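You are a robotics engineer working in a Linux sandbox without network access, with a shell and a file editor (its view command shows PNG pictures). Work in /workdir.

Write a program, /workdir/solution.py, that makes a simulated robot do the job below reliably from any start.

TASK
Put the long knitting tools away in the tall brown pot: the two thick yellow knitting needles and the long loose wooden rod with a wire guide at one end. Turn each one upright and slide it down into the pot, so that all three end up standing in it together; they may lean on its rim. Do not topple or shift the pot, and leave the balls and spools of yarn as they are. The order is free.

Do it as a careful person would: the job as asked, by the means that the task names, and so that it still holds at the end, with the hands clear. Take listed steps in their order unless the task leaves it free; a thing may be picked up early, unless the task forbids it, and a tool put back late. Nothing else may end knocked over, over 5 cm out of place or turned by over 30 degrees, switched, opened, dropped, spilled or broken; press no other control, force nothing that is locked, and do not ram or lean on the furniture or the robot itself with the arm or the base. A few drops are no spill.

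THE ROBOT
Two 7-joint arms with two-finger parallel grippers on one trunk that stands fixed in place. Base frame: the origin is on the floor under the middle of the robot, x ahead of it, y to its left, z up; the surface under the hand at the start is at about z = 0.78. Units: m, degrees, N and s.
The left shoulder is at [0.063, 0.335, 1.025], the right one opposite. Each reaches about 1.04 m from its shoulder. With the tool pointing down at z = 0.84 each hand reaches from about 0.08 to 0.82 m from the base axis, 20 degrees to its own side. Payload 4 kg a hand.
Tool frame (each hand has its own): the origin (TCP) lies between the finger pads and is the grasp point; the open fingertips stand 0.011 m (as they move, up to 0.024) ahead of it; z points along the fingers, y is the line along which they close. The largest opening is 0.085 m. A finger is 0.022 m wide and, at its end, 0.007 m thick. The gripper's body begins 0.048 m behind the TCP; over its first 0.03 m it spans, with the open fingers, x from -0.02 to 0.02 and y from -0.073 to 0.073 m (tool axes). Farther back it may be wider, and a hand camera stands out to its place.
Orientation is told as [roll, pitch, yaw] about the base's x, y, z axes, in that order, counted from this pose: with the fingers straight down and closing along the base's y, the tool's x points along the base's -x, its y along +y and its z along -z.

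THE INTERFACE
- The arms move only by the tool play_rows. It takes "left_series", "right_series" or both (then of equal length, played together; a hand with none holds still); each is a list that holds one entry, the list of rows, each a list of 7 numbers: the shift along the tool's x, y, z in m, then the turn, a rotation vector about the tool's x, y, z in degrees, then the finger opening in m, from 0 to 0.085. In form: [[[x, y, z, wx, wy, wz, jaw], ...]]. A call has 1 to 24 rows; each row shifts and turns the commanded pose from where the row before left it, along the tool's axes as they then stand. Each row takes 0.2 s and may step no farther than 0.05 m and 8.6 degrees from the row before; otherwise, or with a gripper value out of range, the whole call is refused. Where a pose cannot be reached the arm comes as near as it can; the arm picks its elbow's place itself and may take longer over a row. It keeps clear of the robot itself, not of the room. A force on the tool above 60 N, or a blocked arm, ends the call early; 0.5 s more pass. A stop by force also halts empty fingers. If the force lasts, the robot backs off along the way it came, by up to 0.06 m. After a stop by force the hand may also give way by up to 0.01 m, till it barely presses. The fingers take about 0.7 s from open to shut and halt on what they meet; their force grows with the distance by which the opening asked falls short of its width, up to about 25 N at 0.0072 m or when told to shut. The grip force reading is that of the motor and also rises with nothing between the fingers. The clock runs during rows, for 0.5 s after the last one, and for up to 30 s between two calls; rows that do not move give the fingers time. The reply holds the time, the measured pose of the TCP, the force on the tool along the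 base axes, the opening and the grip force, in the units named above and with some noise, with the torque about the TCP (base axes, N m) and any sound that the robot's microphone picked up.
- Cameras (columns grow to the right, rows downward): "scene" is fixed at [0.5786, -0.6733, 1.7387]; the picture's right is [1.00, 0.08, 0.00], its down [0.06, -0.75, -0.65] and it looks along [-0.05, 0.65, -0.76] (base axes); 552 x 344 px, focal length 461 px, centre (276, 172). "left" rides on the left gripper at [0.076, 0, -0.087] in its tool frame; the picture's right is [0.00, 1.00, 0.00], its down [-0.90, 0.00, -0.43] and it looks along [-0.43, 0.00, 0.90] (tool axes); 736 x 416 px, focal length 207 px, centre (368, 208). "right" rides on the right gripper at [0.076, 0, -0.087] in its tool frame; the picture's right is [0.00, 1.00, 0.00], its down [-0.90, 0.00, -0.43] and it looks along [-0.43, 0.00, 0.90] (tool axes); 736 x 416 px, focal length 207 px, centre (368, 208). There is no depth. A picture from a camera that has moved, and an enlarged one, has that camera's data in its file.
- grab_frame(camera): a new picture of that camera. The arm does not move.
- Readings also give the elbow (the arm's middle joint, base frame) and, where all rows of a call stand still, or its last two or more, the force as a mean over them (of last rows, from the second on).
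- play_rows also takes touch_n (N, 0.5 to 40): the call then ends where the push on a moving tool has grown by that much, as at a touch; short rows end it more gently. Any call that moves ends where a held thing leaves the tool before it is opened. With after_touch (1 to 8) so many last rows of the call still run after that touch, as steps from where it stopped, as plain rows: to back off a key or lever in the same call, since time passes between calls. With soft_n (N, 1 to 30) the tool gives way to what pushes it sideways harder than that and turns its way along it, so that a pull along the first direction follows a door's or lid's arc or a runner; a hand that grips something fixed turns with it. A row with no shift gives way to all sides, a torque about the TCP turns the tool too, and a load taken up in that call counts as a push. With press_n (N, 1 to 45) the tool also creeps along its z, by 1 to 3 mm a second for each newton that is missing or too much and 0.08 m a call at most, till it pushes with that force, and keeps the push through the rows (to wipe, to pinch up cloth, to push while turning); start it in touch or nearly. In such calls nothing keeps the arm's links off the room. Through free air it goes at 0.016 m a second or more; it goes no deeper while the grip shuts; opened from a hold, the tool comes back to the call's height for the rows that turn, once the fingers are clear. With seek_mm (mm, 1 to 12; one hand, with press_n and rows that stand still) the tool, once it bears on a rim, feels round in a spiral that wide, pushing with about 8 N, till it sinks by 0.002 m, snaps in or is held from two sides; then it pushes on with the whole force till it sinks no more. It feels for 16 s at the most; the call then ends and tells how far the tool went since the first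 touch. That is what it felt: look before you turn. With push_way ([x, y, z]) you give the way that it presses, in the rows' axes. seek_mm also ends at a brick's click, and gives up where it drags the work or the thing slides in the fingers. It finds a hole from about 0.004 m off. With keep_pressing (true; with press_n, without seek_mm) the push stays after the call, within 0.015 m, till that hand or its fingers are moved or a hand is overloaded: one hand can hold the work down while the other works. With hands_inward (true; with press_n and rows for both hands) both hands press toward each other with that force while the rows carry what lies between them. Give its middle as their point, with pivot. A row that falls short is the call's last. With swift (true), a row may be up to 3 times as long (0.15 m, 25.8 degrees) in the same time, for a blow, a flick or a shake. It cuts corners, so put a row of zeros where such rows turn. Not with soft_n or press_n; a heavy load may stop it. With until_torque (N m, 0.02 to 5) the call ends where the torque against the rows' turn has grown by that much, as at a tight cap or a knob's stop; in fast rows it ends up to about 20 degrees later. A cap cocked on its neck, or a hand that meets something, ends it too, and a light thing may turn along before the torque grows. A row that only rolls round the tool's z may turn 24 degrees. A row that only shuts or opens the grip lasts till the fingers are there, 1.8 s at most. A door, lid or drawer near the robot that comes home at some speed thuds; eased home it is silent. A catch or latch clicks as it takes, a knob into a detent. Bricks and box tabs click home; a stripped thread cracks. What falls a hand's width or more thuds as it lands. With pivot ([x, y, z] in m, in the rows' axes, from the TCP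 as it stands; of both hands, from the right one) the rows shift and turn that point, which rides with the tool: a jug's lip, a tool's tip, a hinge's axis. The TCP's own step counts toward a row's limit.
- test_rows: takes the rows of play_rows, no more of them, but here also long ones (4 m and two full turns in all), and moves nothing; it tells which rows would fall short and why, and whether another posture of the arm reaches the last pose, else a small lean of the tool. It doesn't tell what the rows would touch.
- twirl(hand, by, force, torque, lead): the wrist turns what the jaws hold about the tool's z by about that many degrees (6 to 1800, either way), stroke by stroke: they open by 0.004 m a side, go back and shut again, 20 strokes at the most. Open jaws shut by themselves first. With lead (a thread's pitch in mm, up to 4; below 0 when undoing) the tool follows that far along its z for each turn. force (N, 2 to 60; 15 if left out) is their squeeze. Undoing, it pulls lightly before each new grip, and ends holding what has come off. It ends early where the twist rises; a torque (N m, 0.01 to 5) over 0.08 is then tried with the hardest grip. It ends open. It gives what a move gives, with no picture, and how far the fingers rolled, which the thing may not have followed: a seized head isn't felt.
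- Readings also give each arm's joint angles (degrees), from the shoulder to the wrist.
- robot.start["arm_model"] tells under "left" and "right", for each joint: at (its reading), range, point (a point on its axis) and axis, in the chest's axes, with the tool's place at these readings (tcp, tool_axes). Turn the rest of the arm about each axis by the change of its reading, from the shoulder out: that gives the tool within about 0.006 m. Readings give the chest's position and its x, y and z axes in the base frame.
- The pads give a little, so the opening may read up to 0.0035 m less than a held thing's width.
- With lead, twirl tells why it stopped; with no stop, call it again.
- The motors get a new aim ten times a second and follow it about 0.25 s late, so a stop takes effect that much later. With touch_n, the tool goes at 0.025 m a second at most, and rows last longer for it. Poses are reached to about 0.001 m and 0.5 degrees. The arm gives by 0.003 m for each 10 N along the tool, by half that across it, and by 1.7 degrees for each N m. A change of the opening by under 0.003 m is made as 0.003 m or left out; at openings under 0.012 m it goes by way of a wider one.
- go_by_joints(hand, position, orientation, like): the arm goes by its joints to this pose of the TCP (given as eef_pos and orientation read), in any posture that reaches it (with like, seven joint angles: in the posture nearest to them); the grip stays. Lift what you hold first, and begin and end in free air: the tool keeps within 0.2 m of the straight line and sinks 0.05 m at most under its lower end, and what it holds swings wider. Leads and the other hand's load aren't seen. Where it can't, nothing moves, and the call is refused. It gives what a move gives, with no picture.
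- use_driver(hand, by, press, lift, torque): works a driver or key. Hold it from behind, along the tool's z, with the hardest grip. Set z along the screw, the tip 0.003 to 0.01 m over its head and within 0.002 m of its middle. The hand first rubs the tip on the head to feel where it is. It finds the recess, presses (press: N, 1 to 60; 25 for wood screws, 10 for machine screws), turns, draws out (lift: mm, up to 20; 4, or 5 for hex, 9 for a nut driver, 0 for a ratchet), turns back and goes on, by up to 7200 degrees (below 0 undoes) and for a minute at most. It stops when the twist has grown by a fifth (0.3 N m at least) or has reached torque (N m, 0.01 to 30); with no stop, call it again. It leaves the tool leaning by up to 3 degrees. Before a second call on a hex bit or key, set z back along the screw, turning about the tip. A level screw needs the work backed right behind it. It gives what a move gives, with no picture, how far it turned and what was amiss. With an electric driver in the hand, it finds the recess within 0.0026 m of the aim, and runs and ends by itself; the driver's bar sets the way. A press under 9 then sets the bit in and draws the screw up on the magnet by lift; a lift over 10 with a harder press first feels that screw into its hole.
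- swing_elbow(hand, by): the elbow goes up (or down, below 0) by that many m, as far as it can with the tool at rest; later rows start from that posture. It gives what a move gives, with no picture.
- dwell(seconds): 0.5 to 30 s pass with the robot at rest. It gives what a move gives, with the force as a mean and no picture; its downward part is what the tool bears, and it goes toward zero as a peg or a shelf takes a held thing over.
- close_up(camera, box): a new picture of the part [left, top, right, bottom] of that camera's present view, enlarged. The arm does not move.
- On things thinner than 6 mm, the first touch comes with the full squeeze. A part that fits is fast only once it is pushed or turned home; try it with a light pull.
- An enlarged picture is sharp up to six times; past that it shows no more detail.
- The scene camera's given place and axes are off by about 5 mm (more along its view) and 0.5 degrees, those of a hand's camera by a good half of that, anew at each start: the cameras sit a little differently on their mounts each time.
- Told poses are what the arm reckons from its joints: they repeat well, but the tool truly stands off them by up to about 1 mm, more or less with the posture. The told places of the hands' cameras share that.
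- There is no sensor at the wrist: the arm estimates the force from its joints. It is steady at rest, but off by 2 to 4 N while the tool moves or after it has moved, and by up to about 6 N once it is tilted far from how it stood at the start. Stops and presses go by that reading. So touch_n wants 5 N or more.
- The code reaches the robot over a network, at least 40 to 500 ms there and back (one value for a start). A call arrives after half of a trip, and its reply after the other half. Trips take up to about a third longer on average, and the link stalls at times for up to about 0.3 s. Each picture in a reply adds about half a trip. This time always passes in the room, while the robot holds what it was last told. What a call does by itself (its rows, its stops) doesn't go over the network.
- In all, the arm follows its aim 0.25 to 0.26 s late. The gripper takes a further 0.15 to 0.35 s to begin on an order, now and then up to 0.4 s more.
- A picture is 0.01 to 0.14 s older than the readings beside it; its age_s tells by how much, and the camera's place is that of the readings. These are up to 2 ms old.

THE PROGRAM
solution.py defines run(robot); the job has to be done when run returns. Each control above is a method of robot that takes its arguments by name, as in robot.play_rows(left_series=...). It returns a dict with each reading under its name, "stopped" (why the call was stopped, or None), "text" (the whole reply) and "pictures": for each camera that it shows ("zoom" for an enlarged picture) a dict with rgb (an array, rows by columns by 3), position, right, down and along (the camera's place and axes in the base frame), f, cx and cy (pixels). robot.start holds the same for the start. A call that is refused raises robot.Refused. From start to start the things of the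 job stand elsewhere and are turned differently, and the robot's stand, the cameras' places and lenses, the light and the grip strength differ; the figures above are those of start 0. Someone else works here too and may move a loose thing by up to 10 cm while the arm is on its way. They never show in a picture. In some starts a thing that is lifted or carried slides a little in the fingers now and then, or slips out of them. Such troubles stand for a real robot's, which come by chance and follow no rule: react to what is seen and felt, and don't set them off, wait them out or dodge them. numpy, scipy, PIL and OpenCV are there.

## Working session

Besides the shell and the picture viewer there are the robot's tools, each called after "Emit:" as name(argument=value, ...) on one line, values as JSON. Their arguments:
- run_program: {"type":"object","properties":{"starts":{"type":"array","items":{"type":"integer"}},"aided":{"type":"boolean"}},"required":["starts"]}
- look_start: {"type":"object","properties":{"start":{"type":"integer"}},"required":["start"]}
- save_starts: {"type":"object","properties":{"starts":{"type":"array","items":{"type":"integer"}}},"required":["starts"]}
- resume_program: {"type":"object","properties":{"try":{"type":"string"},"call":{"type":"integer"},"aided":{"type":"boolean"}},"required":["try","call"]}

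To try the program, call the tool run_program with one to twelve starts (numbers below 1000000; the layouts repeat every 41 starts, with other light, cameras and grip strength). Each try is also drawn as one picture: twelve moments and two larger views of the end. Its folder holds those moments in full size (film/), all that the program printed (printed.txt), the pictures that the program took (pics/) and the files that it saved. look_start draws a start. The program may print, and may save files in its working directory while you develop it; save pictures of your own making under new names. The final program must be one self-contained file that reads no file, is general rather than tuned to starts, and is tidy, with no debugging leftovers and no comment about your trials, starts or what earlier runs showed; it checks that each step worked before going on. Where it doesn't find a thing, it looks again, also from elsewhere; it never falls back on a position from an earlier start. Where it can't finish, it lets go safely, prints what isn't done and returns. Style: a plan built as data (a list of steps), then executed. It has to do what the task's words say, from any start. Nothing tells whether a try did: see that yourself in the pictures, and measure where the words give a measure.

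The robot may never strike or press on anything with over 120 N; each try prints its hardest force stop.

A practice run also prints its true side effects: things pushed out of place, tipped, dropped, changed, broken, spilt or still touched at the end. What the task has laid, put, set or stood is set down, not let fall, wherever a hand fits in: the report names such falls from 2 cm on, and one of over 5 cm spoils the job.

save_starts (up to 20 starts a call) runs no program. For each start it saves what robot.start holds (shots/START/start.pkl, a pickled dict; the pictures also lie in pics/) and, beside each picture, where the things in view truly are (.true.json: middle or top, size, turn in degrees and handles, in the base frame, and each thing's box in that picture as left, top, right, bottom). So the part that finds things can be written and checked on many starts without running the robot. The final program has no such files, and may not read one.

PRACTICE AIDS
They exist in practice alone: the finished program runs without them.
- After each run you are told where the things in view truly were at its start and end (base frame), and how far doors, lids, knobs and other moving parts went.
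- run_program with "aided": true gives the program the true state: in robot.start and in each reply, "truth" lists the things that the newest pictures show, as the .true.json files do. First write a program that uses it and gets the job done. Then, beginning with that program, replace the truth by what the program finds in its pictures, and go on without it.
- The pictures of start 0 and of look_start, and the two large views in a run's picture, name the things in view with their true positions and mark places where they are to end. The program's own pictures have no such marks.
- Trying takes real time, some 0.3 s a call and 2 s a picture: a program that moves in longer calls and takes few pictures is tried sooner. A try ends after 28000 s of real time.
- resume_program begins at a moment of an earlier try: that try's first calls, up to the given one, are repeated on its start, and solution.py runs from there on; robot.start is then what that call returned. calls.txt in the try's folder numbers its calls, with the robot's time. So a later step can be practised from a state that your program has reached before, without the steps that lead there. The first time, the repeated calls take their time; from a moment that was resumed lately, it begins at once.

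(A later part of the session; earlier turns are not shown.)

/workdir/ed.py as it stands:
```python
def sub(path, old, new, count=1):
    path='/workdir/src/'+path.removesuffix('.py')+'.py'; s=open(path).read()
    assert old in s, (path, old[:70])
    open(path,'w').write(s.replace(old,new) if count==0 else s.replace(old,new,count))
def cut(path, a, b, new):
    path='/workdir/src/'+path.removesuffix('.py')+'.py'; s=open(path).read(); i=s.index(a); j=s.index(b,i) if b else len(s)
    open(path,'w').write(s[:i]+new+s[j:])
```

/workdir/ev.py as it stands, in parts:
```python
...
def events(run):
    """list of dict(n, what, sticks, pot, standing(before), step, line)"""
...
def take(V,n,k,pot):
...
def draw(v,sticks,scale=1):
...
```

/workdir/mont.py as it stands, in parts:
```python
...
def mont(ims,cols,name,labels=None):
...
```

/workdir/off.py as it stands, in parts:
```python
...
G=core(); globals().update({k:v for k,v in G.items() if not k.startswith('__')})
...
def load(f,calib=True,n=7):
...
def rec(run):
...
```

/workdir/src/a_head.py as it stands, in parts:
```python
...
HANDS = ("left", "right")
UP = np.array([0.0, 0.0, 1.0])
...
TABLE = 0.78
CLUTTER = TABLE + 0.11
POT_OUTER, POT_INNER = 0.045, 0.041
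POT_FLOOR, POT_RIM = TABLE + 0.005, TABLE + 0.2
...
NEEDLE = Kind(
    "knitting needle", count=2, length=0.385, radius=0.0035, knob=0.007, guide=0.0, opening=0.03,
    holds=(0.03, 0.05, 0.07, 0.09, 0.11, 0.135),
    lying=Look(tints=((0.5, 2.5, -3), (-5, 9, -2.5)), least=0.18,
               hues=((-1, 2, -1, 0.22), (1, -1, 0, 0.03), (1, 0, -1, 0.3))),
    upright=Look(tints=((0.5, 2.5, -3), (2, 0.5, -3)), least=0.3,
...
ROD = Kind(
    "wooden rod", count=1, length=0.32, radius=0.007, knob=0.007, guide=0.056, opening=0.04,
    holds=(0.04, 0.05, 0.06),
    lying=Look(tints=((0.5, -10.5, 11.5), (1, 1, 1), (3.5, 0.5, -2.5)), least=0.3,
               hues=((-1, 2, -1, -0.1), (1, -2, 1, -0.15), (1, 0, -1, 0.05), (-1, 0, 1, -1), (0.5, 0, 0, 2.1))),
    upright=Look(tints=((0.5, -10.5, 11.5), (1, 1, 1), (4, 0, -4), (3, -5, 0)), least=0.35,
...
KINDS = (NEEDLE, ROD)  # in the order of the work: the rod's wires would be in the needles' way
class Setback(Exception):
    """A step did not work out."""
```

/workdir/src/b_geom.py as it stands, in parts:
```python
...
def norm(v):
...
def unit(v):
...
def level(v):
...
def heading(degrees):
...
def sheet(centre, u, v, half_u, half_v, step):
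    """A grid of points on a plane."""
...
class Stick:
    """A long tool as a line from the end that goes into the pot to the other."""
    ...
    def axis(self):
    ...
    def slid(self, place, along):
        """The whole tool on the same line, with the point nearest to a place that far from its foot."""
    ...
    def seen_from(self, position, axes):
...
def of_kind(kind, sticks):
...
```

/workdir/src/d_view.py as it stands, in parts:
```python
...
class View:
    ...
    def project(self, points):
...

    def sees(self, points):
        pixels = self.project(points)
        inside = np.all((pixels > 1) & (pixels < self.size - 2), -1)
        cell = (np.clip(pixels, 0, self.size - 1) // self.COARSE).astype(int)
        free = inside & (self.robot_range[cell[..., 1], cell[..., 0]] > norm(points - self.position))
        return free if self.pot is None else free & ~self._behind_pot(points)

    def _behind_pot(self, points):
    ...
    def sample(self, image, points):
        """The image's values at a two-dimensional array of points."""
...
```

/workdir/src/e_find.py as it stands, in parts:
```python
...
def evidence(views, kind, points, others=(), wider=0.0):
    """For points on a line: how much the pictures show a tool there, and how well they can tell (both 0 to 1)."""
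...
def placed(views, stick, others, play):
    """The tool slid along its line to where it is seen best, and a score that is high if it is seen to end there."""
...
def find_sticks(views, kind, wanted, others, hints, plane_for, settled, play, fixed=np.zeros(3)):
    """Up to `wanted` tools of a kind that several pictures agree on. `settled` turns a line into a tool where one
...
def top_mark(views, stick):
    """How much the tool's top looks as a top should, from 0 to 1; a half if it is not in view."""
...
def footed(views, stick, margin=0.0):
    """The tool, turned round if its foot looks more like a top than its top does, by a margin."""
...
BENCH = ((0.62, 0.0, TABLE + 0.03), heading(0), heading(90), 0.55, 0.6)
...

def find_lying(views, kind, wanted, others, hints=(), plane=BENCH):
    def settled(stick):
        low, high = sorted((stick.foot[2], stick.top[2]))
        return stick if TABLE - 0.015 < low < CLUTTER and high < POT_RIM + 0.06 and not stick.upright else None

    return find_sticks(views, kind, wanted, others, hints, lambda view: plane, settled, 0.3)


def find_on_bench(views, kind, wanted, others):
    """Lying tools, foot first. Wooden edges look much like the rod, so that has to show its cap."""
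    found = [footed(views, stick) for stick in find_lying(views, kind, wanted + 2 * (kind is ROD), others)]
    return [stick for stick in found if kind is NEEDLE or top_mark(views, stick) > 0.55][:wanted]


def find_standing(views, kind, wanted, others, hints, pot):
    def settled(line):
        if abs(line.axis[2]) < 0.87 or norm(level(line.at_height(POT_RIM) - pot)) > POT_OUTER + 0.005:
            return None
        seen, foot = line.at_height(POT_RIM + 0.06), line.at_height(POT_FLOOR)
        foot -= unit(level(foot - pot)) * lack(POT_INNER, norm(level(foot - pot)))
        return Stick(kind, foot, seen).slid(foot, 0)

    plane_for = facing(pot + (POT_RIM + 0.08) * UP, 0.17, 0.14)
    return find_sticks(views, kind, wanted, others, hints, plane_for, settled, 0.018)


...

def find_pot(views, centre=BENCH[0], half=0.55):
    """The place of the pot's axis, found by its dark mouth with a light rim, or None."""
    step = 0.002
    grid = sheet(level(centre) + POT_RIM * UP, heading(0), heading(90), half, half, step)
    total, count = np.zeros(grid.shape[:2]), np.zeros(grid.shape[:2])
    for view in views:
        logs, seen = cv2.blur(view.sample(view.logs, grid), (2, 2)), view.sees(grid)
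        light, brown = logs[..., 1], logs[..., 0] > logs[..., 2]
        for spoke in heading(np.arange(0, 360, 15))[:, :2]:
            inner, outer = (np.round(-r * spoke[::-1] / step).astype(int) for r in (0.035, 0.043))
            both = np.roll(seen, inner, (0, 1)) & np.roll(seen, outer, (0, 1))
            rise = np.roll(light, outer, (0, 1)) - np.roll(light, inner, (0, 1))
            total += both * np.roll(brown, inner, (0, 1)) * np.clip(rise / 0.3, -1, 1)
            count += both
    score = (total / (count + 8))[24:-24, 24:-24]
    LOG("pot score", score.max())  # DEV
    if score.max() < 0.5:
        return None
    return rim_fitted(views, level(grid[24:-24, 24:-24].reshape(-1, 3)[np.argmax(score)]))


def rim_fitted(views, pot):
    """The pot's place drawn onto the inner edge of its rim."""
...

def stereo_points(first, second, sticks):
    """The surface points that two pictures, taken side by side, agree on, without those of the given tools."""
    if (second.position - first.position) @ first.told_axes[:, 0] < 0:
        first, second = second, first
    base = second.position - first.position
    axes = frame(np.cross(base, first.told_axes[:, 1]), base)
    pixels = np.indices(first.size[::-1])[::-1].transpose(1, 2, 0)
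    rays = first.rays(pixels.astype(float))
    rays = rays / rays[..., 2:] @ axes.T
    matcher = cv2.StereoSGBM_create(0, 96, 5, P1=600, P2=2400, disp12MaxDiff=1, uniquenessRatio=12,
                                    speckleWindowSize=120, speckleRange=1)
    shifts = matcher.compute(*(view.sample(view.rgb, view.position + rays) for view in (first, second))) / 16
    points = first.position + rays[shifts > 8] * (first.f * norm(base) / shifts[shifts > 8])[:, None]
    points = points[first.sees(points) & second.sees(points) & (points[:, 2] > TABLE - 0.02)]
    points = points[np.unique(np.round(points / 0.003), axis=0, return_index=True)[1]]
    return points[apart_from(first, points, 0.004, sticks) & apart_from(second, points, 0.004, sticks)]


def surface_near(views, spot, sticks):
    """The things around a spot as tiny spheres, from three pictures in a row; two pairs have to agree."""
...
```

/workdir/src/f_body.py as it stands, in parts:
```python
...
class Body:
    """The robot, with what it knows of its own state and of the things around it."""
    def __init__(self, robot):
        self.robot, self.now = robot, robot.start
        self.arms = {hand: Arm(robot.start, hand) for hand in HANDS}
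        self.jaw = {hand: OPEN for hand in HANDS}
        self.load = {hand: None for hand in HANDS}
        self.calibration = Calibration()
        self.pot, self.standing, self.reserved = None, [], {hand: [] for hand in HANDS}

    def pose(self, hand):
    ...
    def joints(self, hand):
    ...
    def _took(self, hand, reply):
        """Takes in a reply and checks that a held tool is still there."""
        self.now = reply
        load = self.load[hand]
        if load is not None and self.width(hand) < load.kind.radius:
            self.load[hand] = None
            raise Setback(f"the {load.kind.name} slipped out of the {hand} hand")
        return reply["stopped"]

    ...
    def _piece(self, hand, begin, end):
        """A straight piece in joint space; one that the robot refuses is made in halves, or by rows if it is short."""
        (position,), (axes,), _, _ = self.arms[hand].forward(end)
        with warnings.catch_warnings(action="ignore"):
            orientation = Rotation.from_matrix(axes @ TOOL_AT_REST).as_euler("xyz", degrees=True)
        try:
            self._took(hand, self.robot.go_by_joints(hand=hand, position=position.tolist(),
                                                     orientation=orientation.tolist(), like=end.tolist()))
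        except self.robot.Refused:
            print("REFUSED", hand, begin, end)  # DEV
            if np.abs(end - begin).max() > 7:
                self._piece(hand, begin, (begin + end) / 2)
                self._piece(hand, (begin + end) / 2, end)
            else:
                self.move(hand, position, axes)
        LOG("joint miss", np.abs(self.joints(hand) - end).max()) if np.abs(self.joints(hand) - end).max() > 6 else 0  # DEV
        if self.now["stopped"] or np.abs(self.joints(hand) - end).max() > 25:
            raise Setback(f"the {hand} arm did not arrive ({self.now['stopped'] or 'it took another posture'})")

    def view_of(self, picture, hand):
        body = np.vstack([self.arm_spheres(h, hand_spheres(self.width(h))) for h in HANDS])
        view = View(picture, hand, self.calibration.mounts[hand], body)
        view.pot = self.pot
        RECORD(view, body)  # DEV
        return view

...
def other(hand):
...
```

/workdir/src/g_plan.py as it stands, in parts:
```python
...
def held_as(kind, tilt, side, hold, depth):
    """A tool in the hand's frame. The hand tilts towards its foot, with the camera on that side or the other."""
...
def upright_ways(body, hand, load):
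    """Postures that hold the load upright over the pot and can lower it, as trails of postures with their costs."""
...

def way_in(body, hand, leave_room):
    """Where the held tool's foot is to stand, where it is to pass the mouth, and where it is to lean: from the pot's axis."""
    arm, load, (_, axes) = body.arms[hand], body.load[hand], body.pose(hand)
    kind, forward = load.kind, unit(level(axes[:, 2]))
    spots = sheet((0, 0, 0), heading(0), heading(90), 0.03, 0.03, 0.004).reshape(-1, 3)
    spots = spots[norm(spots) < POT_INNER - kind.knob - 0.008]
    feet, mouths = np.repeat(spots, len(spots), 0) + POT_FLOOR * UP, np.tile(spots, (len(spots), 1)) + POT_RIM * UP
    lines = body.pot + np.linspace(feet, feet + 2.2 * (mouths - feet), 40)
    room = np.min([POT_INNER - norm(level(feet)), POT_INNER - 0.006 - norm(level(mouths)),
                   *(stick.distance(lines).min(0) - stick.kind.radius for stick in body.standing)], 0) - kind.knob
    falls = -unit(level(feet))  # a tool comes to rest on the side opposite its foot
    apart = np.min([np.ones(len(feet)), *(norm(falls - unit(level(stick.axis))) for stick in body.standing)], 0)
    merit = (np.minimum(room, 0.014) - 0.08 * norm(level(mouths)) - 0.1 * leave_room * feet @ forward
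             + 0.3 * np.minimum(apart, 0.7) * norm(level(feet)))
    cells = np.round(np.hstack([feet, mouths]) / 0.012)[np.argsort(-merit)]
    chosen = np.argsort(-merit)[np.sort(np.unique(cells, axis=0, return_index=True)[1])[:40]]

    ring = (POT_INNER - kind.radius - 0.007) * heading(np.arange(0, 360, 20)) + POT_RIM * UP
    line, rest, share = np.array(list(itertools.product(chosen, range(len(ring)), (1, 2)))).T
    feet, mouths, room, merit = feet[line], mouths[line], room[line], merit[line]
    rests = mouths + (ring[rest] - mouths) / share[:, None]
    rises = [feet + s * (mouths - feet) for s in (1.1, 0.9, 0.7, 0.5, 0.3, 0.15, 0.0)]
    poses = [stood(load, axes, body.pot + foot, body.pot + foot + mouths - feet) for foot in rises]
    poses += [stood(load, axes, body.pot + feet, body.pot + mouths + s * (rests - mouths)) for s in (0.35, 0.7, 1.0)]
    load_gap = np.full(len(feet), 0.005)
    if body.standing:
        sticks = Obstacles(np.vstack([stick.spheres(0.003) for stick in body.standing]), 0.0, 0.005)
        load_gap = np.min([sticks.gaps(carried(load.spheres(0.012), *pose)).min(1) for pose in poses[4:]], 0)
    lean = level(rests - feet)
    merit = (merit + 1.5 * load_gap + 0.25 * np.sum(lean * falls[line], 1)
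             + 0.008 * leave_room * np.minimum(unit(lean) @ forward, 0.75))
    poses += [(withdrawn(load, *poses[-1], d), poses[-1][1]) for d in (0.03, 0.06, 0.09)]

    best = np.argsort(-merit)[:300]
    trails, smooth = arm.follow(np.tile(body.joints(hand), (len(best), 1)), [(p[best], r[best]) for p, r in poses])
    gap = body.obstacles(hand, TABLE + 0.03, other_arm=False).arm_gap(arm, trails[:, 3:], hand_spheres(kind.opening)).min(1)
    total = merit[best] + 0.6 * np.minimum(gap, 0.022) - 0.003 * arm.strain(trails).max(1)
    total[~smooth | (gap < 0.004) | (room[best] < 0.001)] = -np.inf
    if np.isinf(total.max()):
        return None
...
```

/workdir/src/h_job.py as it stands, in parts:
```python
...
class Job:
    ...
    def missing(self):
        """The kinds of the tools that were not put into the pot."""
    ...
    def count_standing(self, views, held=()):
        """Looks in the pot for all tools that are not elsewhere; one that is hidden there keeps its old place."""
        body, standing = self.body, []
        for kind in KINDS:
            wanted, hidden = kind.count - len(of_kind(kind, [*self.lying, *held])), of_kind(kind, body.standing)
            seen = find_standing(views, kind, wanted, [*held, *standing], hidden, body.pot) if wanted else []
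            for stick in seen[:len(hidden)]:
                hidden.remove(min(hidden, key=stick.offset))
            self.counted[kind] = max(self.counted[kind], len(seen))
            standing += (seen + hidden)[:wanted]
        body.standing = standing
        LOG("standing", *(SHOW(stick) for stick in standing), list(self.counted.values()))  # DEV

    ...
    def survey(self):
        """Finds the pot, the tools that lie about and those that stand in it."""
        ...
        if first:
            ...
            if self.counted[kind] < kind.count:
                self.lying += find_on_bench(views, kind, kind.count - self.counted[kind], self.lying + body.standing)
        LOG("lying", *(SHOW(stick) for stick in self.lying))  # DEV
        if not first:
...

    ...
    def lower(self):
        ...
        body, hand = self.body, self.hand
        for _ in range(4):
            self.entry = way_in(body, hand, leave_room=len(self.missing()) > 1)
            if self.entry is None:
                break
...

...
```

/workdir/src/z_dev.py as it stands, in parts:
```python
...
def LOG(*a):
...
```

```bash
cd /workdir; cat > t43.py <<'E'
from ev import *
import sys
def outline_match(views, pots):
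    spokes, total, count = heading(np.arange(0, 360, 15)), 0, 0
    for view in views:
        sight = level(pots - view.position)[:, None, None]
        aside = POT_OUTER * np.cross(UP, sight) / np.sqrt(np.maximum(norm(sight) ** 2 - POT_OUTER ** 2, 1e-4))[..., None]
        sides = (aside * np.array([-1, 1])[:, None, None] + np.outer(np.linspace(TABLE + 0.03, POT_RIM - 0.01, 12), UP))
        rims = np.vstack([radius * spokes + POT_RIM * UP for radius in (POT_INNER, POT_OUTER)])
        points = pots[:, None] + np.concatenate([sides.reshape(len(pots), -1, 3), np.tile(rims, (len(pots), 1, 1))], 1)
        ways = np.vstack([np.tile(UP, (24, 1)), np.tile(np.cross(UP, spokes), (2, 1))])
        pixel = PX*unit(np.cross(ways, points - view.position)) * norm(points - view.position)[..., None] / view.f
        step = norm(view.sample(view.logs, points + pixel) - view.sample(view.logs, points - pixel))
        pot, view.pot = view.pot, None
        seen = view.sees(points); view.pot = pot
        total, count = total + (np.tanh(step * GA) * seen).sum(1), count + seen.sum(1)
    return total / (count + 8)
def score_map(views, centre=BENCH[0], half=0.55):
    step = 0.002
    grid = sheet(level(centre) + POT_RIM * UP, heading(0), heading(90), half, half, step)
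    total, count = np.zeros(grid.shape[:2]), np.zeros(grid.shape[:2])
    for view in views:
        logs, seen = cv2.blur(view.sample(view.logs, grid), (2, 2)), view.sees(grid)
        light, brown = logs[..., 1], logs[..., 0] > logs[..., 2]
        for spoke in heading(np.arange(0, 360, 15))[:, :2]:
            inner, outer = (np.round(-r * spoke[::-1] / step).astype(int) for r in (0.035, 0.043))
            both = np.roll(seen, inner, (0, 1)) & np.roll(seen, outer, (0, 1))
            rise = np.roll(light, outer, (0, 1)) - np.roll(light, inner, (0, 1))
            total += both * np.roll(brown, inner, (0, 1)) * np.clip(rise / 0.3, -1, 1)
            count += both
    return (total / (count + 8))[24:-24, 24:-24].ravel(), level(grid[24:-24, 24:-24].reshape(-1, 3))
def pot_events(run):
    out=[]; step='survey'; prev=0
    for line in open(f'/workdir/runs/{run}/log.txt'):
        m=re.match(r'\[(\d+) cpu \d+\] (\w+)(.*)',line)
        if not m: continue
        n,w,rest=int(m[1]),m[2],m[3]
        if w=='pot' and 'score' in rest and n>2 and not (out and out[-1][0]==n): out.append((n,n-prev if n>6 else 6))
        if not (w=='pot'): prev=n
    return out
PX,GA=float(sys.argv[1]),float(sys.argv[2])
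R=[]
for run in sorted(os.listdir('runs')):
    if run[:3] not in sys.argv[3:]: continue
    V,rb=rec(run); E=events(run); true=np.round((E[0]['pot']-(.44,-.16,0))/.05)*.05+(.44,-.16,0)
    for n,k in pot_events(run):
        vs=take(V,n,k,true); sc,pl=score_map(vs,true+(.0007,.0011,0),0.2)
        old=rim_fitted(vs,pl[sc.argmax()]); old=true+1 if old is None else old
        top=np.argsort(-sc)[:1500]; om=outline_match(vs,pl[top]); tot=sc[top]+2*om
        best=pl[top[tot.argmax()]]; far=norm(pl[top]-true)>0.012
        fine=sheet(best,heading(0),heading(90),.004,.004,.0005).reshape(-1,3); fm=outline_match(vs,fine); new=fine[fm.argmax()]
        R.append((norm(old-true),norm(best-true),norm(new-true),sc.max(),fm.max(),tot.max(),tot[far].max(),om[far].max()))
        if R[-1][0]>.005 or R[-1][2]>.004 or R[-1][5]-R[-1][6]<0.3: print(run,n,k,np.round(R[-1],3),1000*(new-true))
print(np.percentile(R,[0,10,50,90,100],axis=0))
E
python3 t43.py 1 3 016 > o1 & python3 t43.py 1 3 014 >o2; wait; cat o1 o2
```

```text
016_start17 40 1 [0.003 0.003 0.005 0.639 0.749 1.926 1.554 0.645] [4.2 3.1 0. ]
016_start18 40 1 [0.048 0.003 0.003 0.475 0.709 1.801 1.514 0.616] [-0.8  3.1  0. ]
016_start18 43 3 [0.005 0.003 0.003 0.606 0.792 2.031 1.473 0.617] [-0.8  2.6  0. ]
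016_start18 44 1 [0.034 0.002 0.003 0.579 0.707 1.819 1.522 0.612] [-0.8  2.6  0. ]
016_start18 48 1 [0.007 0.003 0.003 0.534 0.724 1.877 1.533 0.636] [-0.8  2.6  0. ]
016_start18 49 1 [0.007 0.003 0.003 0.538 0.673 1.744 1.536 0.654] [-3.3  1.1  0. ]
016_start18 52 3 [0.004 0.003 0.004 0.701 0.731 2.005 1.519 0.665] [-4.3 -0.9  0. ]
016_start22 40 1 [0.005 0.003 0.004 0.537 0.685 1.707 1.423 0.549] [1.7 3.6 0. ]
016_start22 41 1 [0.005 0.003 0.005 0.546 0.658 1.763 1.358 0.549] [2.2 4.1 0. ]
016_start23 14 1 [0.003 0.003 0.005 0.75  0.684 2.074 1.187 0.473] [-2.3 -4.9  0. ]
016_start9 39 3 [0.003 0.003 0.006 0.758 0.769 2.2   1.517 0.658] [2.2 6.1 0. ]
016_start9 40 1 [0.003 0.003 0.007 0.642 0.729 1.998 1.514 0.613] [2.7 6.6 0. ]
016_start9 41 1 [0.003 0.003 0.007 0.589 0.668 1.886 1.46  0.579] [2.7 6.6 0. ]
[[0.    0.001 0.    0.475 0.605 1.672 0.96  0.362]
 [0.001 0.001 0.001 0.639 0.668 1.892 1.094 0.421]
 [0.002 0.001 0.002 0.75  0.742 2.156 1.345 0.531]
 [0.003 0.003 0.004 0.9   0.807 2.421 1.533 0.624]
 [0.048 0.004 0.007 0.928 0.876 2.582 1.612 0.665]]
014_start12 40 1 [0.002 0.002 0.002 0.636 0.795 1.902 1.702 0.706] [2.2 1.1 0. ]
014_start12 44 3 [0.002 0.002 0.002 0.674 0.819 2.037 1.748 0.715] [1.2 1.6 0. ]
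014_start12 45 1 [0.001 0.003 0.    0.611 0.757 1.809 1.598 0.675] [-0.3  0.1  0. ]
014_start12 55 1 [0.001 0.003 0.002 0.587 0.812 1.879 1.699 0.716] [1.2 1.1 0. ]
014_start12 56 1 [0.003 0.001 0.004 0.591 0.763 1.979 1.622 0.692] [3.7 1.6 0. ]
014_start15 13 3 [0.003 0.005 0.004 0.9   0.766 2.333 1.331 0.537] [-0.3 -4.4  0. ]
014_start15 27 1 [0.004 0.004 0.004 0.75  0.794 2.242 1.667 0.579] [ 3.2 -2.4  0. ]
014_start15 44 3 [0.005 0.004 0.004 0.859 0.838 2.5   1.753 0.667] [ 2.7 -2.4  0. ]
014_start8 13 3 [0.004 0.005 0.005 0.9   0.745 2.33  1.32  0.535] [-0.8 -4.9  0. ]
014_start8 14 1 [0.004 0.005 0.005 0.75  0.679 2.01  1.111 0.434] [-0.3 -4.9  0. ]
[[0.    0.001 0.    0.587 0.556 1.677 0.93  0.334]
 [0.001 0.001 0.001 0.668 0.64  1.904 1.044 0.416]
 [0.002 0.002 0.002 0.75  0.751 2.169 1.355 0.537]
 [0.004 0.003 0.003 0.9   0.827 2.451 1.671 0.682]
 [0.005 0.005 0.005 0.933 0.873 2.561 1.772 0.716]]
```

```bash
cd /workdir; cat > e1.py <<'E'
from ed import *
sub('d_view', '''    def sees(self, points):
        pixels = self.project(points)
        inside = np.all((pixels > 1) & (pixels < self.size - 2), -1)
        cell = (np.clip(pixels, 0, self.size - 1) // self.COARSE).astype(int)
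        free = inside & (self.robot_range[cell[..., 1], cell[..., 0]] > norm(points - self.position))
        return free if self.pot is None else free & ~self._behind_pot(points)
''', '''    def covers(self, points):
        """Which points are in the picture and not behind the robot."""
        pixels = self.project(points)
        inside = np.all((pixels > 1) & (pixels < self.size - 2), -1)
        cell = (np.clip(pixels, 0, self.size - 1) // self.COARSE).astype(int)
        return inside & (self.robot_range[cell[..., 1], cell[..., 0]] > norm(points - self.position))

    def sees(self, points):
        return self.covers(points) & (self.pot is None or ~self._behind_pot(points))
''')
cut('e_find', 'def find_pot(', 'def stereo_points', '''def mouth_match(views, grid, step):
    """For a grid at the rim's height: how much each place looks like the middle of a dark mouth with a light rim."""
    total, count = np.zeros(grid.shape[:2]), np.zeros(grid.shape[:2])
    for view in views:
        logs, seen = cv2.blur(view.sample(view.logs, grid), (2, 2)), view.covers(grid)
        light, brown = logs[..., 1], logs[..., 0] > logs[..., 2]
        for spoke in heading(np.arange(0, 360, 15))[:, :2]:
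            inner, outer = (np.round(-r * spoke[::-1] / step).astype(int) for r in (0.035, 0.043))
            both = np.roll(seen, inner, (0, 1)) & np.roll(seen, outer, (0, 1))
            rise = np.roll(light, outer, (0, 1)) - np.roll(light, inner, (0, 1))
            total += both * np.roll(brown, inner, (0, 1)) * np.clip(rise / 0.3, -1, 1)
            count += both
    return total / (count + 8)


def outline_match(views, pots):
    """For places of the pot's axis: how well its two sides and its rim's two circles fall on edges in the pictures."""
    spokes, total, count = heading(np.arange(0, 360, 15)), 0, 0
    rims = pots[:, None] + POT_RIM * UP + np.vstack([POT_INNER * spokes, POT_OUTER * spokes])
    wall = pots[:, None] + np.outer(np.linspace(TABLE + 0.03, POT_RIM - 0.01, 12), UP)
    ways = np.vstack([np.tile(np.cross(UP, spokes), (2, 1)), np.tile(UP, (24, 1))])
    for view in views:
        aside = 1.01 * POT_OUTER * unit(np.cross(UP, wall - view.position))
        points = np.concatenate([rims, wall - aside, wall + aside], 1)
        sight, seen = points - view.position, view.covers(points)
        pixel = unit(np.cross(ways, sight)) * norm(sight)[..., None] / view.f
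        steps = norm(view.sample(view.logs, points + pixel) - view.sample(view.logs, points - pixel))
        total, count = total + np.sum(np.tanh(3 * steps) * seen, 1), count + seen.sum(1)
    return total / (count + 8)


def find_pot(views, centre=BENCH[0], half=0.55):
    """The place of the pot's axis, or None."""
    step, inner = 0.002, np.s_[24:-24, 24:-24]
    grid = sheet(level(centre) + POT_RIM * UP, heading(0), heading(90), half, half, step)
    mouths, places = mouth_match(views, grid, step)[inner].ravel(), level(grid[inner].reshape(-1, 3))
    best = np.argsort(-mouths)[:1500]
    places, scores = places[best], mouths[best] + 2 * outline_match(views, places[best])
    LOG("pot score", scores.max())  # DEV
    if scores.max() < 1.55:
        return None
    near = norm(places - places[np.argmax(scores)]) < 0.005
    return np.average(places[near], 0, np.exp(15 * scores[near]))


''')
cut('e_find', 'def find_lying(', 'def find_standing', '''def find_lying(views, kind, wanted, others, hints=(), plane=BENCH):
    """Tools that lie about. Wooden edges look much like the rod, so that has to show its cap as well."""
    def settled(stick):
        low, high = sorted((stick.foot[2], stick.top[2]))
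        return stick if TABLE - 0.015 < low < CLUTTER and high < POT_RIM + 0.06 and not stick.upright else None

    def capped(stick):
        return placed(views, stick, others, 0)[1] + top_mark(views, footed(views, stick)) > 1.3

    found = find_sticks(views, kind, wanted + 2 * (kind is ROD), others, hints, lambda view: plane, settled, 0.3)
    return [stick for stick in found if kind is NEEDLE or capped(stick)][:wanted]


''')
sub('h_job', '''                self.lying += find_on_bench(views, kind, kind.count - self.counted[kind], self.lying + body.standing)
''', '''                found = find_lying(views, kind, kind.count - self.counted[kind], self.lying + body.standing)
                self.lying += [footed(views, stick) for stick in found]
''')
sub('h_job', '''        """Looks in the pot for all tools that are not elsewhere; one that is hidden there keeps its old place."""
        body, standing = self.body, []
        for kind in KINDS:
            wanted, hidden = kind.count - len(of_kind(kind, [*self.lying, *held])), of_kind(kind, body.standing)
''', '''        """Looks in the pot for the tools that may have got there; one that is hidden there keeps its old place."""
        body, standing = self.body, []
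        for kind in KINDS:
            hidden, elsewhere = of_kind(kind, body.standing), of_kind(kind, [*self.lying, *held])
            wanted = min(len(hidden) + body.slipped.count(kind), kind.count - len(elsewhere))
''')
sub('f_body', "self.pot, self.standing, self.reserved = None, [], {hand: [] for hand in HANDS}",
 "self.pot, self.standing, self.slipped = None, [], []\n        self.reserved = {hand: [] for hand in HANDS}  # the room that an arm is about to need")
sub('f_body', "            self.load[hand] = None\n            raise Setback", "            self.load[hand] = None\n            self.slipped.append(load.kind)\n            raise Setback")
sub('f_body', "(position,), (axes,), _, _ = self.arms[hand].forward(end)", "(position,), (axes,), (places,), _ = self.arms[hand].forward(end)")
cut('f_body', '        LOG("joint miss"', '    def view_of', '''        elbow_miss = norm(self.now[hand + "_elbow"] - places[3])
        LOG("elbow miss", elbow_miss, self.joints(hand) - end) if elbow_miss > 0.03 else 0  # DEV
        if self.now["stopped"] or elbow_miss > 0.15:
            raise Setback(f"the {hand} arm did not arrive ({self.now['stopped'] or 'it took another posture'})")

''')
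# look-ahead for the lean
sub('g_plan', '''def way_in(body, hand, leave_room):
    """Where the held tool's foot is to stand, where it is to pass the mouth, and where it is to lean: from the pot's axis."""
    arm, load, (_, axes) = body.arms[hand], body.load[hand], body.pose(hand)
    kind, forward = load.kind, unit(level(axes[:, 2]))
''', '''def hindrance_for(body, kinds):
    """A function that tells how much tools that lean in given directions hinder the hands that bring these kinds."""
    sides = [np.zeros((1, 3))]
    for kind, hand in itertools.product(set(kinds), HANDS):
        trails, _ = upright_ways(body, hand, held_as(kind, 0 if kind is ROD else 25, 1, np.median(kind.holds), 0.013))
        sides += [-unit(level(body.arms[hand].forward(trails[:, 0])[1][..., 2]))] if len(trails) else []
    return lambda leans: np.mean(np.clip(unit(leans) @ np.vstack(sides).T + 0.3, 0, 1) ** 2, 1)


def way_in(body, hand, later):
    """Where the held tool's foot is to stand, where it is to pass the mouth and where it is to lean, counted from
    the pot's axis, or None. It leaves room for the kinds that come later."""
    arm, load, (_, axes) = body.arms[hand], body.load[hand], body.pose(hand)
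    kind, hindrance = load.kind, hindrance_for(body, later)
''')
sub('g_plan', '''    merit = (np.minimum(room, 0.014) - 0.08 * norm(level(mouths)) - 0.1 * leave_room * feet @ forward
             + 0.3 * np.minimum(apart, 0.7) * norm(level(feet)))
''', '''    merit = (np.minimum(room, 0.014) - 0.08 * norm(level(mouths)) - 0.025 * hindrance(falls)
             + 0.3 * np.minimum(apart, 0.7) * norm(level(feet)))
''')
sub('g_plan', '''    merit = (merit + 1.5 * load_gap + 0.25 * np.sum(lean * falls[line], 1)
             + 0.008 * leave_room * np.minimum(unit(lean) @ forward, 0.75))
''', '''    merit = merit + 1.5 * load_gap + 0.25 * np.sum(lean * falls[line], 1) - 0.015 * hindrance(lean)
''')
sub('h_job', '''        for _ in range(4):
            self.entry = way_in(body, hand, leave_room=len(self.missing()) > 1)
''', '''        later = self.missing()
        later.remove(self.target.kind)
        for _ in range(4):
            self.entry = way_in(body, hand, later)
''')
E
python3 e1.py; cat > t44.py <<'E'
# simulate the lean planning over the three tools for recorded hover poses
from ev import *
import sys
ang=lambda v:int(np.degrees(np.arctan2(v[1],v[0])))
last=None
def L(*a):
    global last; last=a
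G['LOG']=L
for run in sorted(os.listdir('runs')):
    if run[:3] not in sys.argv[1:]: continue
    V,rb=rec(run); E=events(run); b=Body(rb); out=[]; seen=set()
    hs={}
    for e in E:
        if e['what']=='held': hs.setdefault(len(e['standing']),e)
    for k in range(3):
        e=hs.get(k)
        if k==2:
            ways=[upright_ways(b,h,held_as(ROD,0,1,0.04,0.013))[1] for h in HANDS]; out.append('rod ways '+str([(len(w),round(float(w.min(initial=9)),2)) for w in ways]))
            break
        if e is None: break
        b.now=V[e['n']-1].now; b.pot=e['pot']; hand=other(V[e['n']-1].camera); b.load[hand]=e['sticks'][0].seen_from(*b.pose(hand))
        w=way_in(b,hand,[NEEDLE,ROD][k:])
        if w is None: out.append('NONE'); break
        d=unit(unit(level(w[2]-w[0]))-unit(level(w[0])))
        out.append(f"hand {ang(-b.pose(hand)[1][:,2]):4d} fall {ang(-w[0]):4d} lean {ang(w[2]-w[0]):4d} {norm(level(w[2]-w[0])):.3f} room {last[5]:.3f} {last[6]:.3f} {last[7]:.3f}")
        f=b.pot-0.032*d+POT_FLOOR*UP; b.standing.append(Stick(NEEDLE,f,b.pot+0.037*d+POT_RIM*UP).slid(f,0)); b.load[hand]=None
    print(run.ljust(12),np.round(E[0]['pot'][:2],2),' | '.join(out))
E
python3 t44.py 016 > o1 & python3 t44.py 014 012 >o2; wait; cat o1 o2
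```

```text
016_start12  [ 0.44 -0.21] hand  165 fall  -45 lean  -41 0.050 room 0.014 0.005 0.080 | hand  134 fall -114 lean -129 0.032 room 0.010 0.005 0.029 | rod ways [(25, 0.14), (5, 0.92)]
016_start17  [ 0.44 -0.21] hand  150 fall  -45 lean  -41 0.050 room 0.014 0.005 0.079 | hand  164 fall -114 lean  -84 0.028 room 0.010 0.005 0.032 | rod ways [(24, 0.2), (3, 0.83)]
016_start18  [ 0.44 -0.16] hand  179 fall  -45 lean  -41 0.050 room 0.014 0.005 0.080 | hand  150 fall -114 lean  -88 0.026 room 0.009 0.005 0.022 | rod ways [(26, 0.19), (1, 0.97)]
016_start20  [ 0.44 -0.11] hand -179 fall  -18 lean  -19 0.049 room 0.015 0.005 0.080 | hand -104 fall -114 lean -151 0.046 room 0.008 0.005 0.027 | rod ways [(15, 0.41), (2, 1.39)]
016_start21  [ 0.44 -0.16] hand  179 fall  -45 lean  -41 0.050 room 0.014 0.005 0.080 | hand -105 fall -135 lean -170 0.047 room 0.007 0.005 0.023 | rod ways [(22, 0.36), (1, 1.54)]
016_start22  [ 0.44 -0.26] hand  149 fall  -45 lean  -41 0.050 room 0.014 0.005 0.080 | hand  134 fall -114 lean -132 0.031 room 0.010 0.005 0.037 | rod ways [(26, 0.16), (3, 0.71)]
016_start23  [ 0.44 -0.16] hand  179 fall  -45 lean  -41 0.050 room 0.014 0.005 0.080 | hand -105 fall -135 lean -156 0.041 room 0.008 0.005 0.021 | rod ways [(22, 0.31), (1, 1.32)]
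016_start9   [ 0.44 -0.26] hand  150 fall  -45 lean  -41 0.050 room 0.014 0.005 0.080 | hand  134 fall -114 lean -132 0.031 room 0.010 0.005 0.038 | rod ways [(26, 0.18), (3, 0.72)]
012_start0   [ 0.44 -0.16] hand  179 fall  -45 lean  -41 0.050 room 0.014 0.005 0.080 | hand  150 fall -114 lean -102 0.029 room 0.009 0.004 0.023 | rod ways [(26, 0.17), (1, 1.02)]
012_start10  [ 0.49 -0.26] hand  149 fall  -45 lean  -41 0.050 room 0.014 0.005 0.080 | hand  134 fall -114 lean  -84 0.028 room 0.010 0.005 0.050 | rod ways [(34, 0.02), (12, 0.37)]
012_start11  [ 0.54 -0.06] hand  179 fall  -18 lean  -19 0.049 room 0.015 0.005 0.080 | hand  165 fall  -65 lean  -53 0.028 room 0.006 0.004 0.024 | rod ways [(26, 0.29), (8, 0.1)]
012_start19  [ 0.54 -0.11] hand  179 fall  -18 lean  -19 0.049 room 0.015 0.005 0.080 | hand  165 fall  -65 lean  -45 0.032 room 0.008 0.005 0.022 | rod ways [(29, 0.16), (7, 0.07)]
014_start12  [ 0.44 -0.21] hand  164 fall  -45 lean  -41 0.050 room 0.014 0.005 0.080 | hand  135 fall -114 lean -132 0.031 room 0.010 0.005 0.033 | rod ways [(24, 0.17), (6, 0.92)]
014_start13  [ 0.44 -0.16] hand  179 fall  -45 lean  -41 0.050 room 0.014 0.005 0.080 | hand  149 fall -114 lean  -92 0.028 room 0.009 0.005 0.015 | rod ways [(26, 0.19), (1, 0.99)]
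014_start14  [ 0.49 -0.16] hand  165 fall  -29 lean  -23 0.051 room 0.013 0.005 0.080 | hand  149 fall -114 lean -134 0.032 room 0.010 0.005 0.022 | rod ways [(29, 0.28), (8, 0.59)]
014_start15  [ 0.44 -0.16] hand -179 fall  -45 lean  -41 0.050 room 0.014 0.005 0.080 | hand -104 fall -135 lean -170 0.047 room 0.007 0.005 0.018 | rod ways [(22, 0.35), (2, 1.54)]
014_start16  [ 0.44 -0.21] hand  164 fall  -45 lean  -41 0.050 room 0.014 0.005 0.080 | hand  150 fall -114 lean -129 0.032 room 0.010 0.005 0.028 | rod ways [(24, 0.15), (3, 0.93)]
014_start7   [ 0.44 -0.16] hand -179 fall  -45 lean  -41 0.050 room 0.014 0.005 0.080 | hand -104 fall -135 lean -170 0.047 room 0.007 0.005 0.019 | rod ways [(22, 0.35), (1, 1.54)]
014_start8   [ 0.44 -0.16] hand  179 fall  -45 lean  -41 0.050 room 0.014 0.005 0.080 | hand  150 fall -114 lean  -92 0.028 room 0.010 0.005 0.016 | rod ways [(26, 0.17), (1, 0.99)]
014_start9   [ 0.44 -0.26] hand  149 fall  -45 lean  -41 0.050 room 0.014 0.005 0.080
```

```bash
cd /workdir; grep -B1 -A1 "left 0.0248" runs/016_start20/log.txt | cut -c1-300; cat > t45.py <<'E'
from ev import *
from mont import mont
run='016_start20'; V,rb=rec(run); E=events(run)
s=[e for e in E if e['what']=='close' and e['n']==22][0]['sticks'][0]; t=[e for e in E if e['what']=='close' and e['n']==33][0]['sticks'][0]
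ims=[cv2.resize(draw(V[i],[s,t]),None,fx=1.4,fy=1.4) for i in (19,20,21,22)]
mont(ims,2,'v/a.png',['']*4)
pts=surface_near([V[19],V[21],V[20]],s.top,[s]); near=pts[norm(pts[:,:3]-s.top)<0.06]; print(len(near),np.percentile(near[:,2],[5,50,95]) if len(near) else 0)
cl=stereo_points(V[19],V[21],[s]); near=cl[norm(level(cl-s.top))<0.04]; print(len(near),np.percentile(near[:,2],[5,50,95]))
E
python3 t45.py
```

```text
[23 cpu 31] stopped right 153.7 stopped in row 12 (right hand): the force on the tool changed by as much as was asked; the commanded pose now lies on the row's line, as far along as  [0.1, -2.9, 0.0]
[23 cpu 31] left 0.024839325626093707 [-0.0069 -0.0096  0.0138]
[23 cpu 31] SETBACK the right hand met something near the knitting needle
15 [0.803 0.805 0.808]
607 [0.781 0.789 0.793]
```

View /workdir/v/a.png

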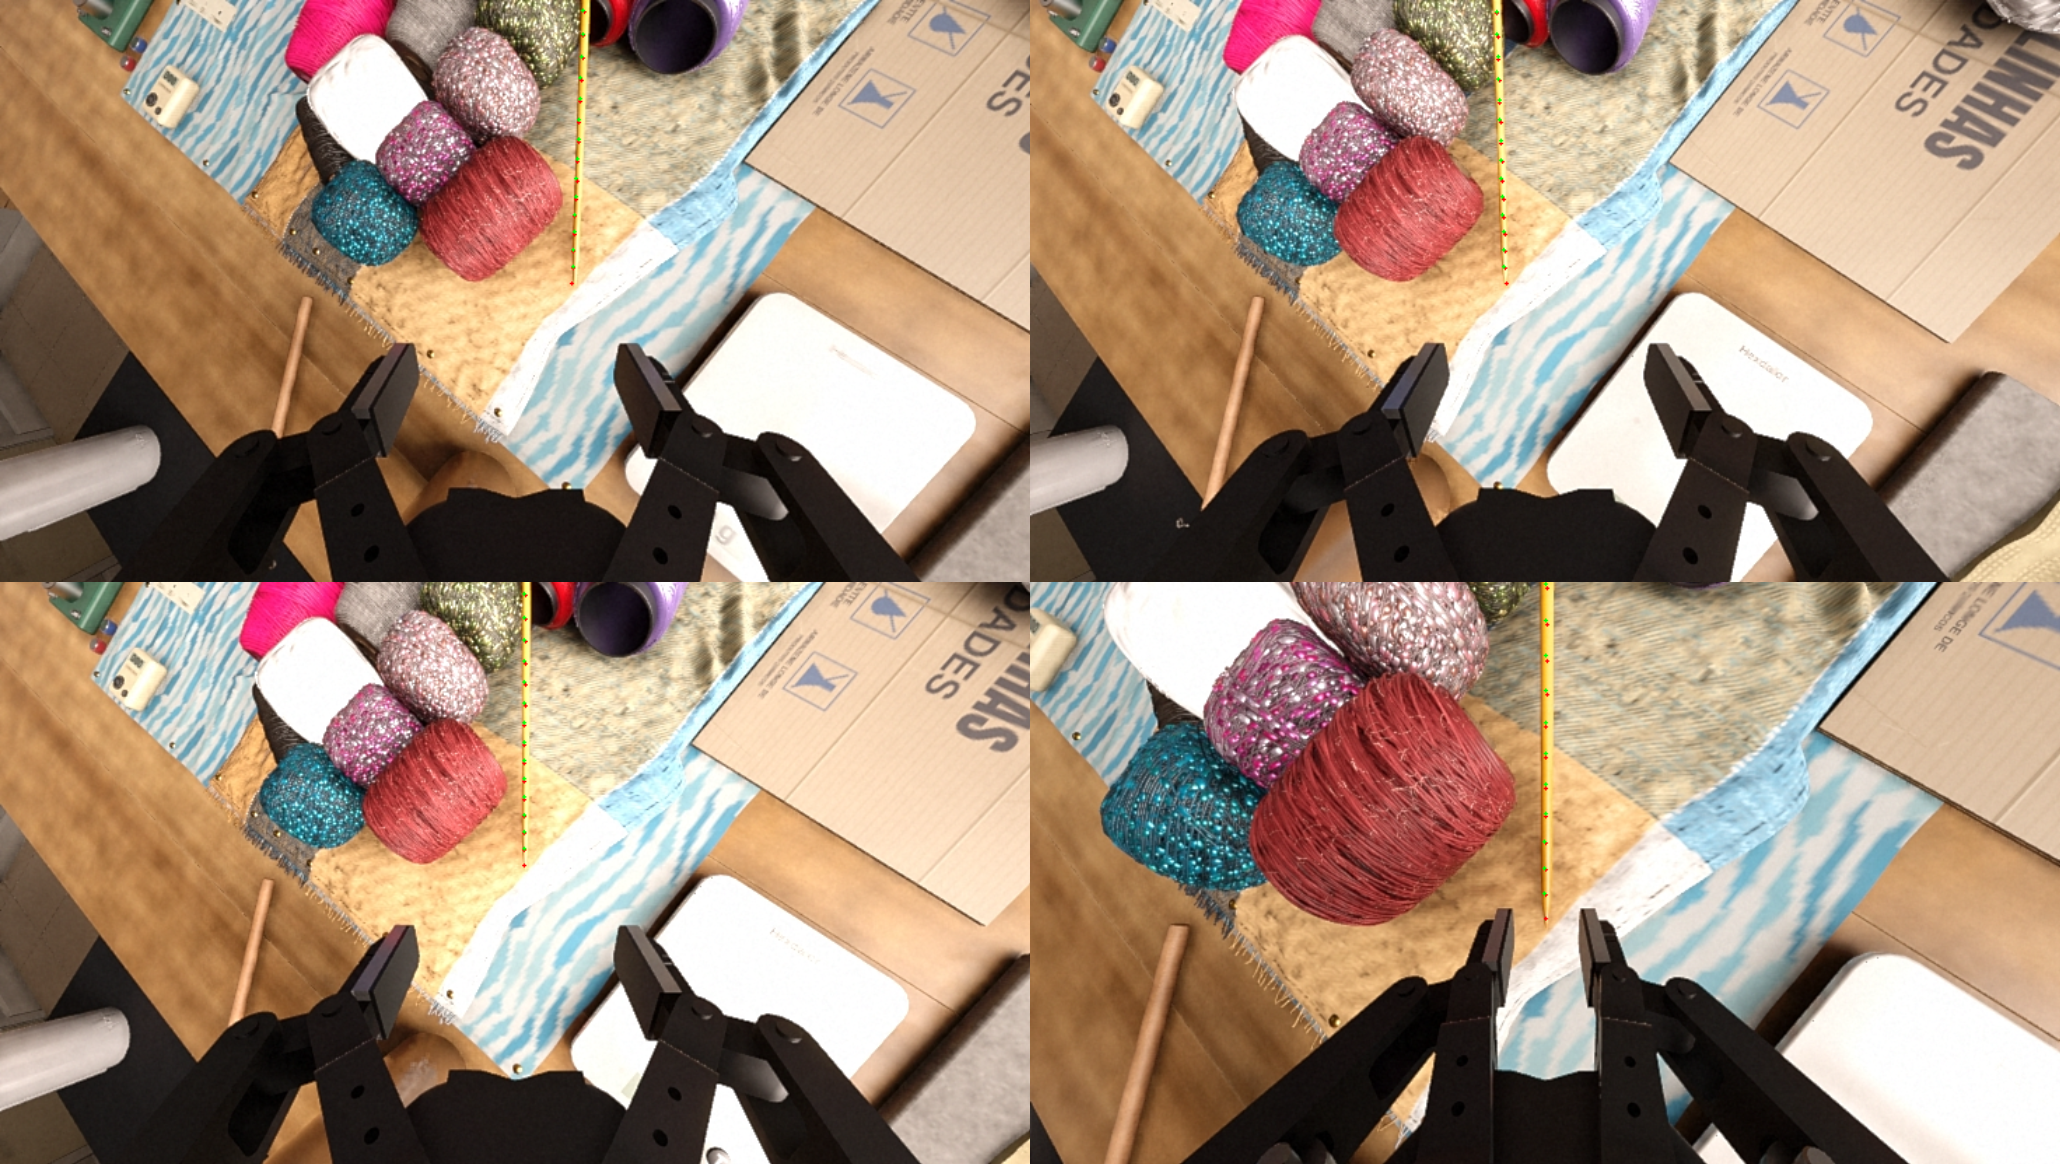

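```bash
cd /workdir; cat > t46.py <<'E'
from ev import *
ims=[]
for run in ('016_start17','016_start9','016_start12','014_start13','014_start14','014_start16'):
  V,rb=rec(run); E=events(run)
  e=[e for e in E if e['what']=='held' and e['sticks'][0].kind is ROD][0]; n=e['n']; hand=other(V[n-1].camera)
  vs=take(V,n,3,e['pot']); s=e['sticks'][0]; b=Body(rb); b.now=vs[-1].now; p,ax=b.pose(hand)
  ex=Stick(ROD,s.foot-e['tail'][0],s.top-e['tail'][1]); s=s.slid(p,(p-ex.foot)@ex.axis)
  for v in vs[::2]:
    across=unit(np.cross(s.axis,s.middle-v.position))
    g=sheet(s.middle,across,-s.axis,0.024,0.24,0.0005)
    im=v.sample(v.rgb,g).copy(); im[160,::3]=(255,0,0); im[800,::3]=(255,0,0); ims.append(im)
  pts=g[:,48][::6]
  sh,w=evidence(vs,ROD,pts,e['standing'])
  bar=np.zeros((len(g),60,3),np.uint8)
  for i in range(len(g)): j=min(i//6,len(sh)-1); bar[i,:int(60*sh[j])]=(255,255*w[j],255*w[j]); bar[i,59]=(0,255*w[j],0)
  ims.append(bar); print(run,e['tail'][0])
cv2.imwrite('v/a.png',np.hstack(ims)[...,::-1])
E
python3 t46.py
```

```text
016_start17 [ 0.    -0.002 -0.03 ]
016_start9 [ 0.033 -0.033 -0.018]
016_start12 [ 0.017 -0.017 -0.007]
014_start13 [ 0.    -0.029 -0.009]
014_start14 [ 0.007 -0.008 -0.03 ]
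014_start16 [ 0.013  0.022 -0.007]
```

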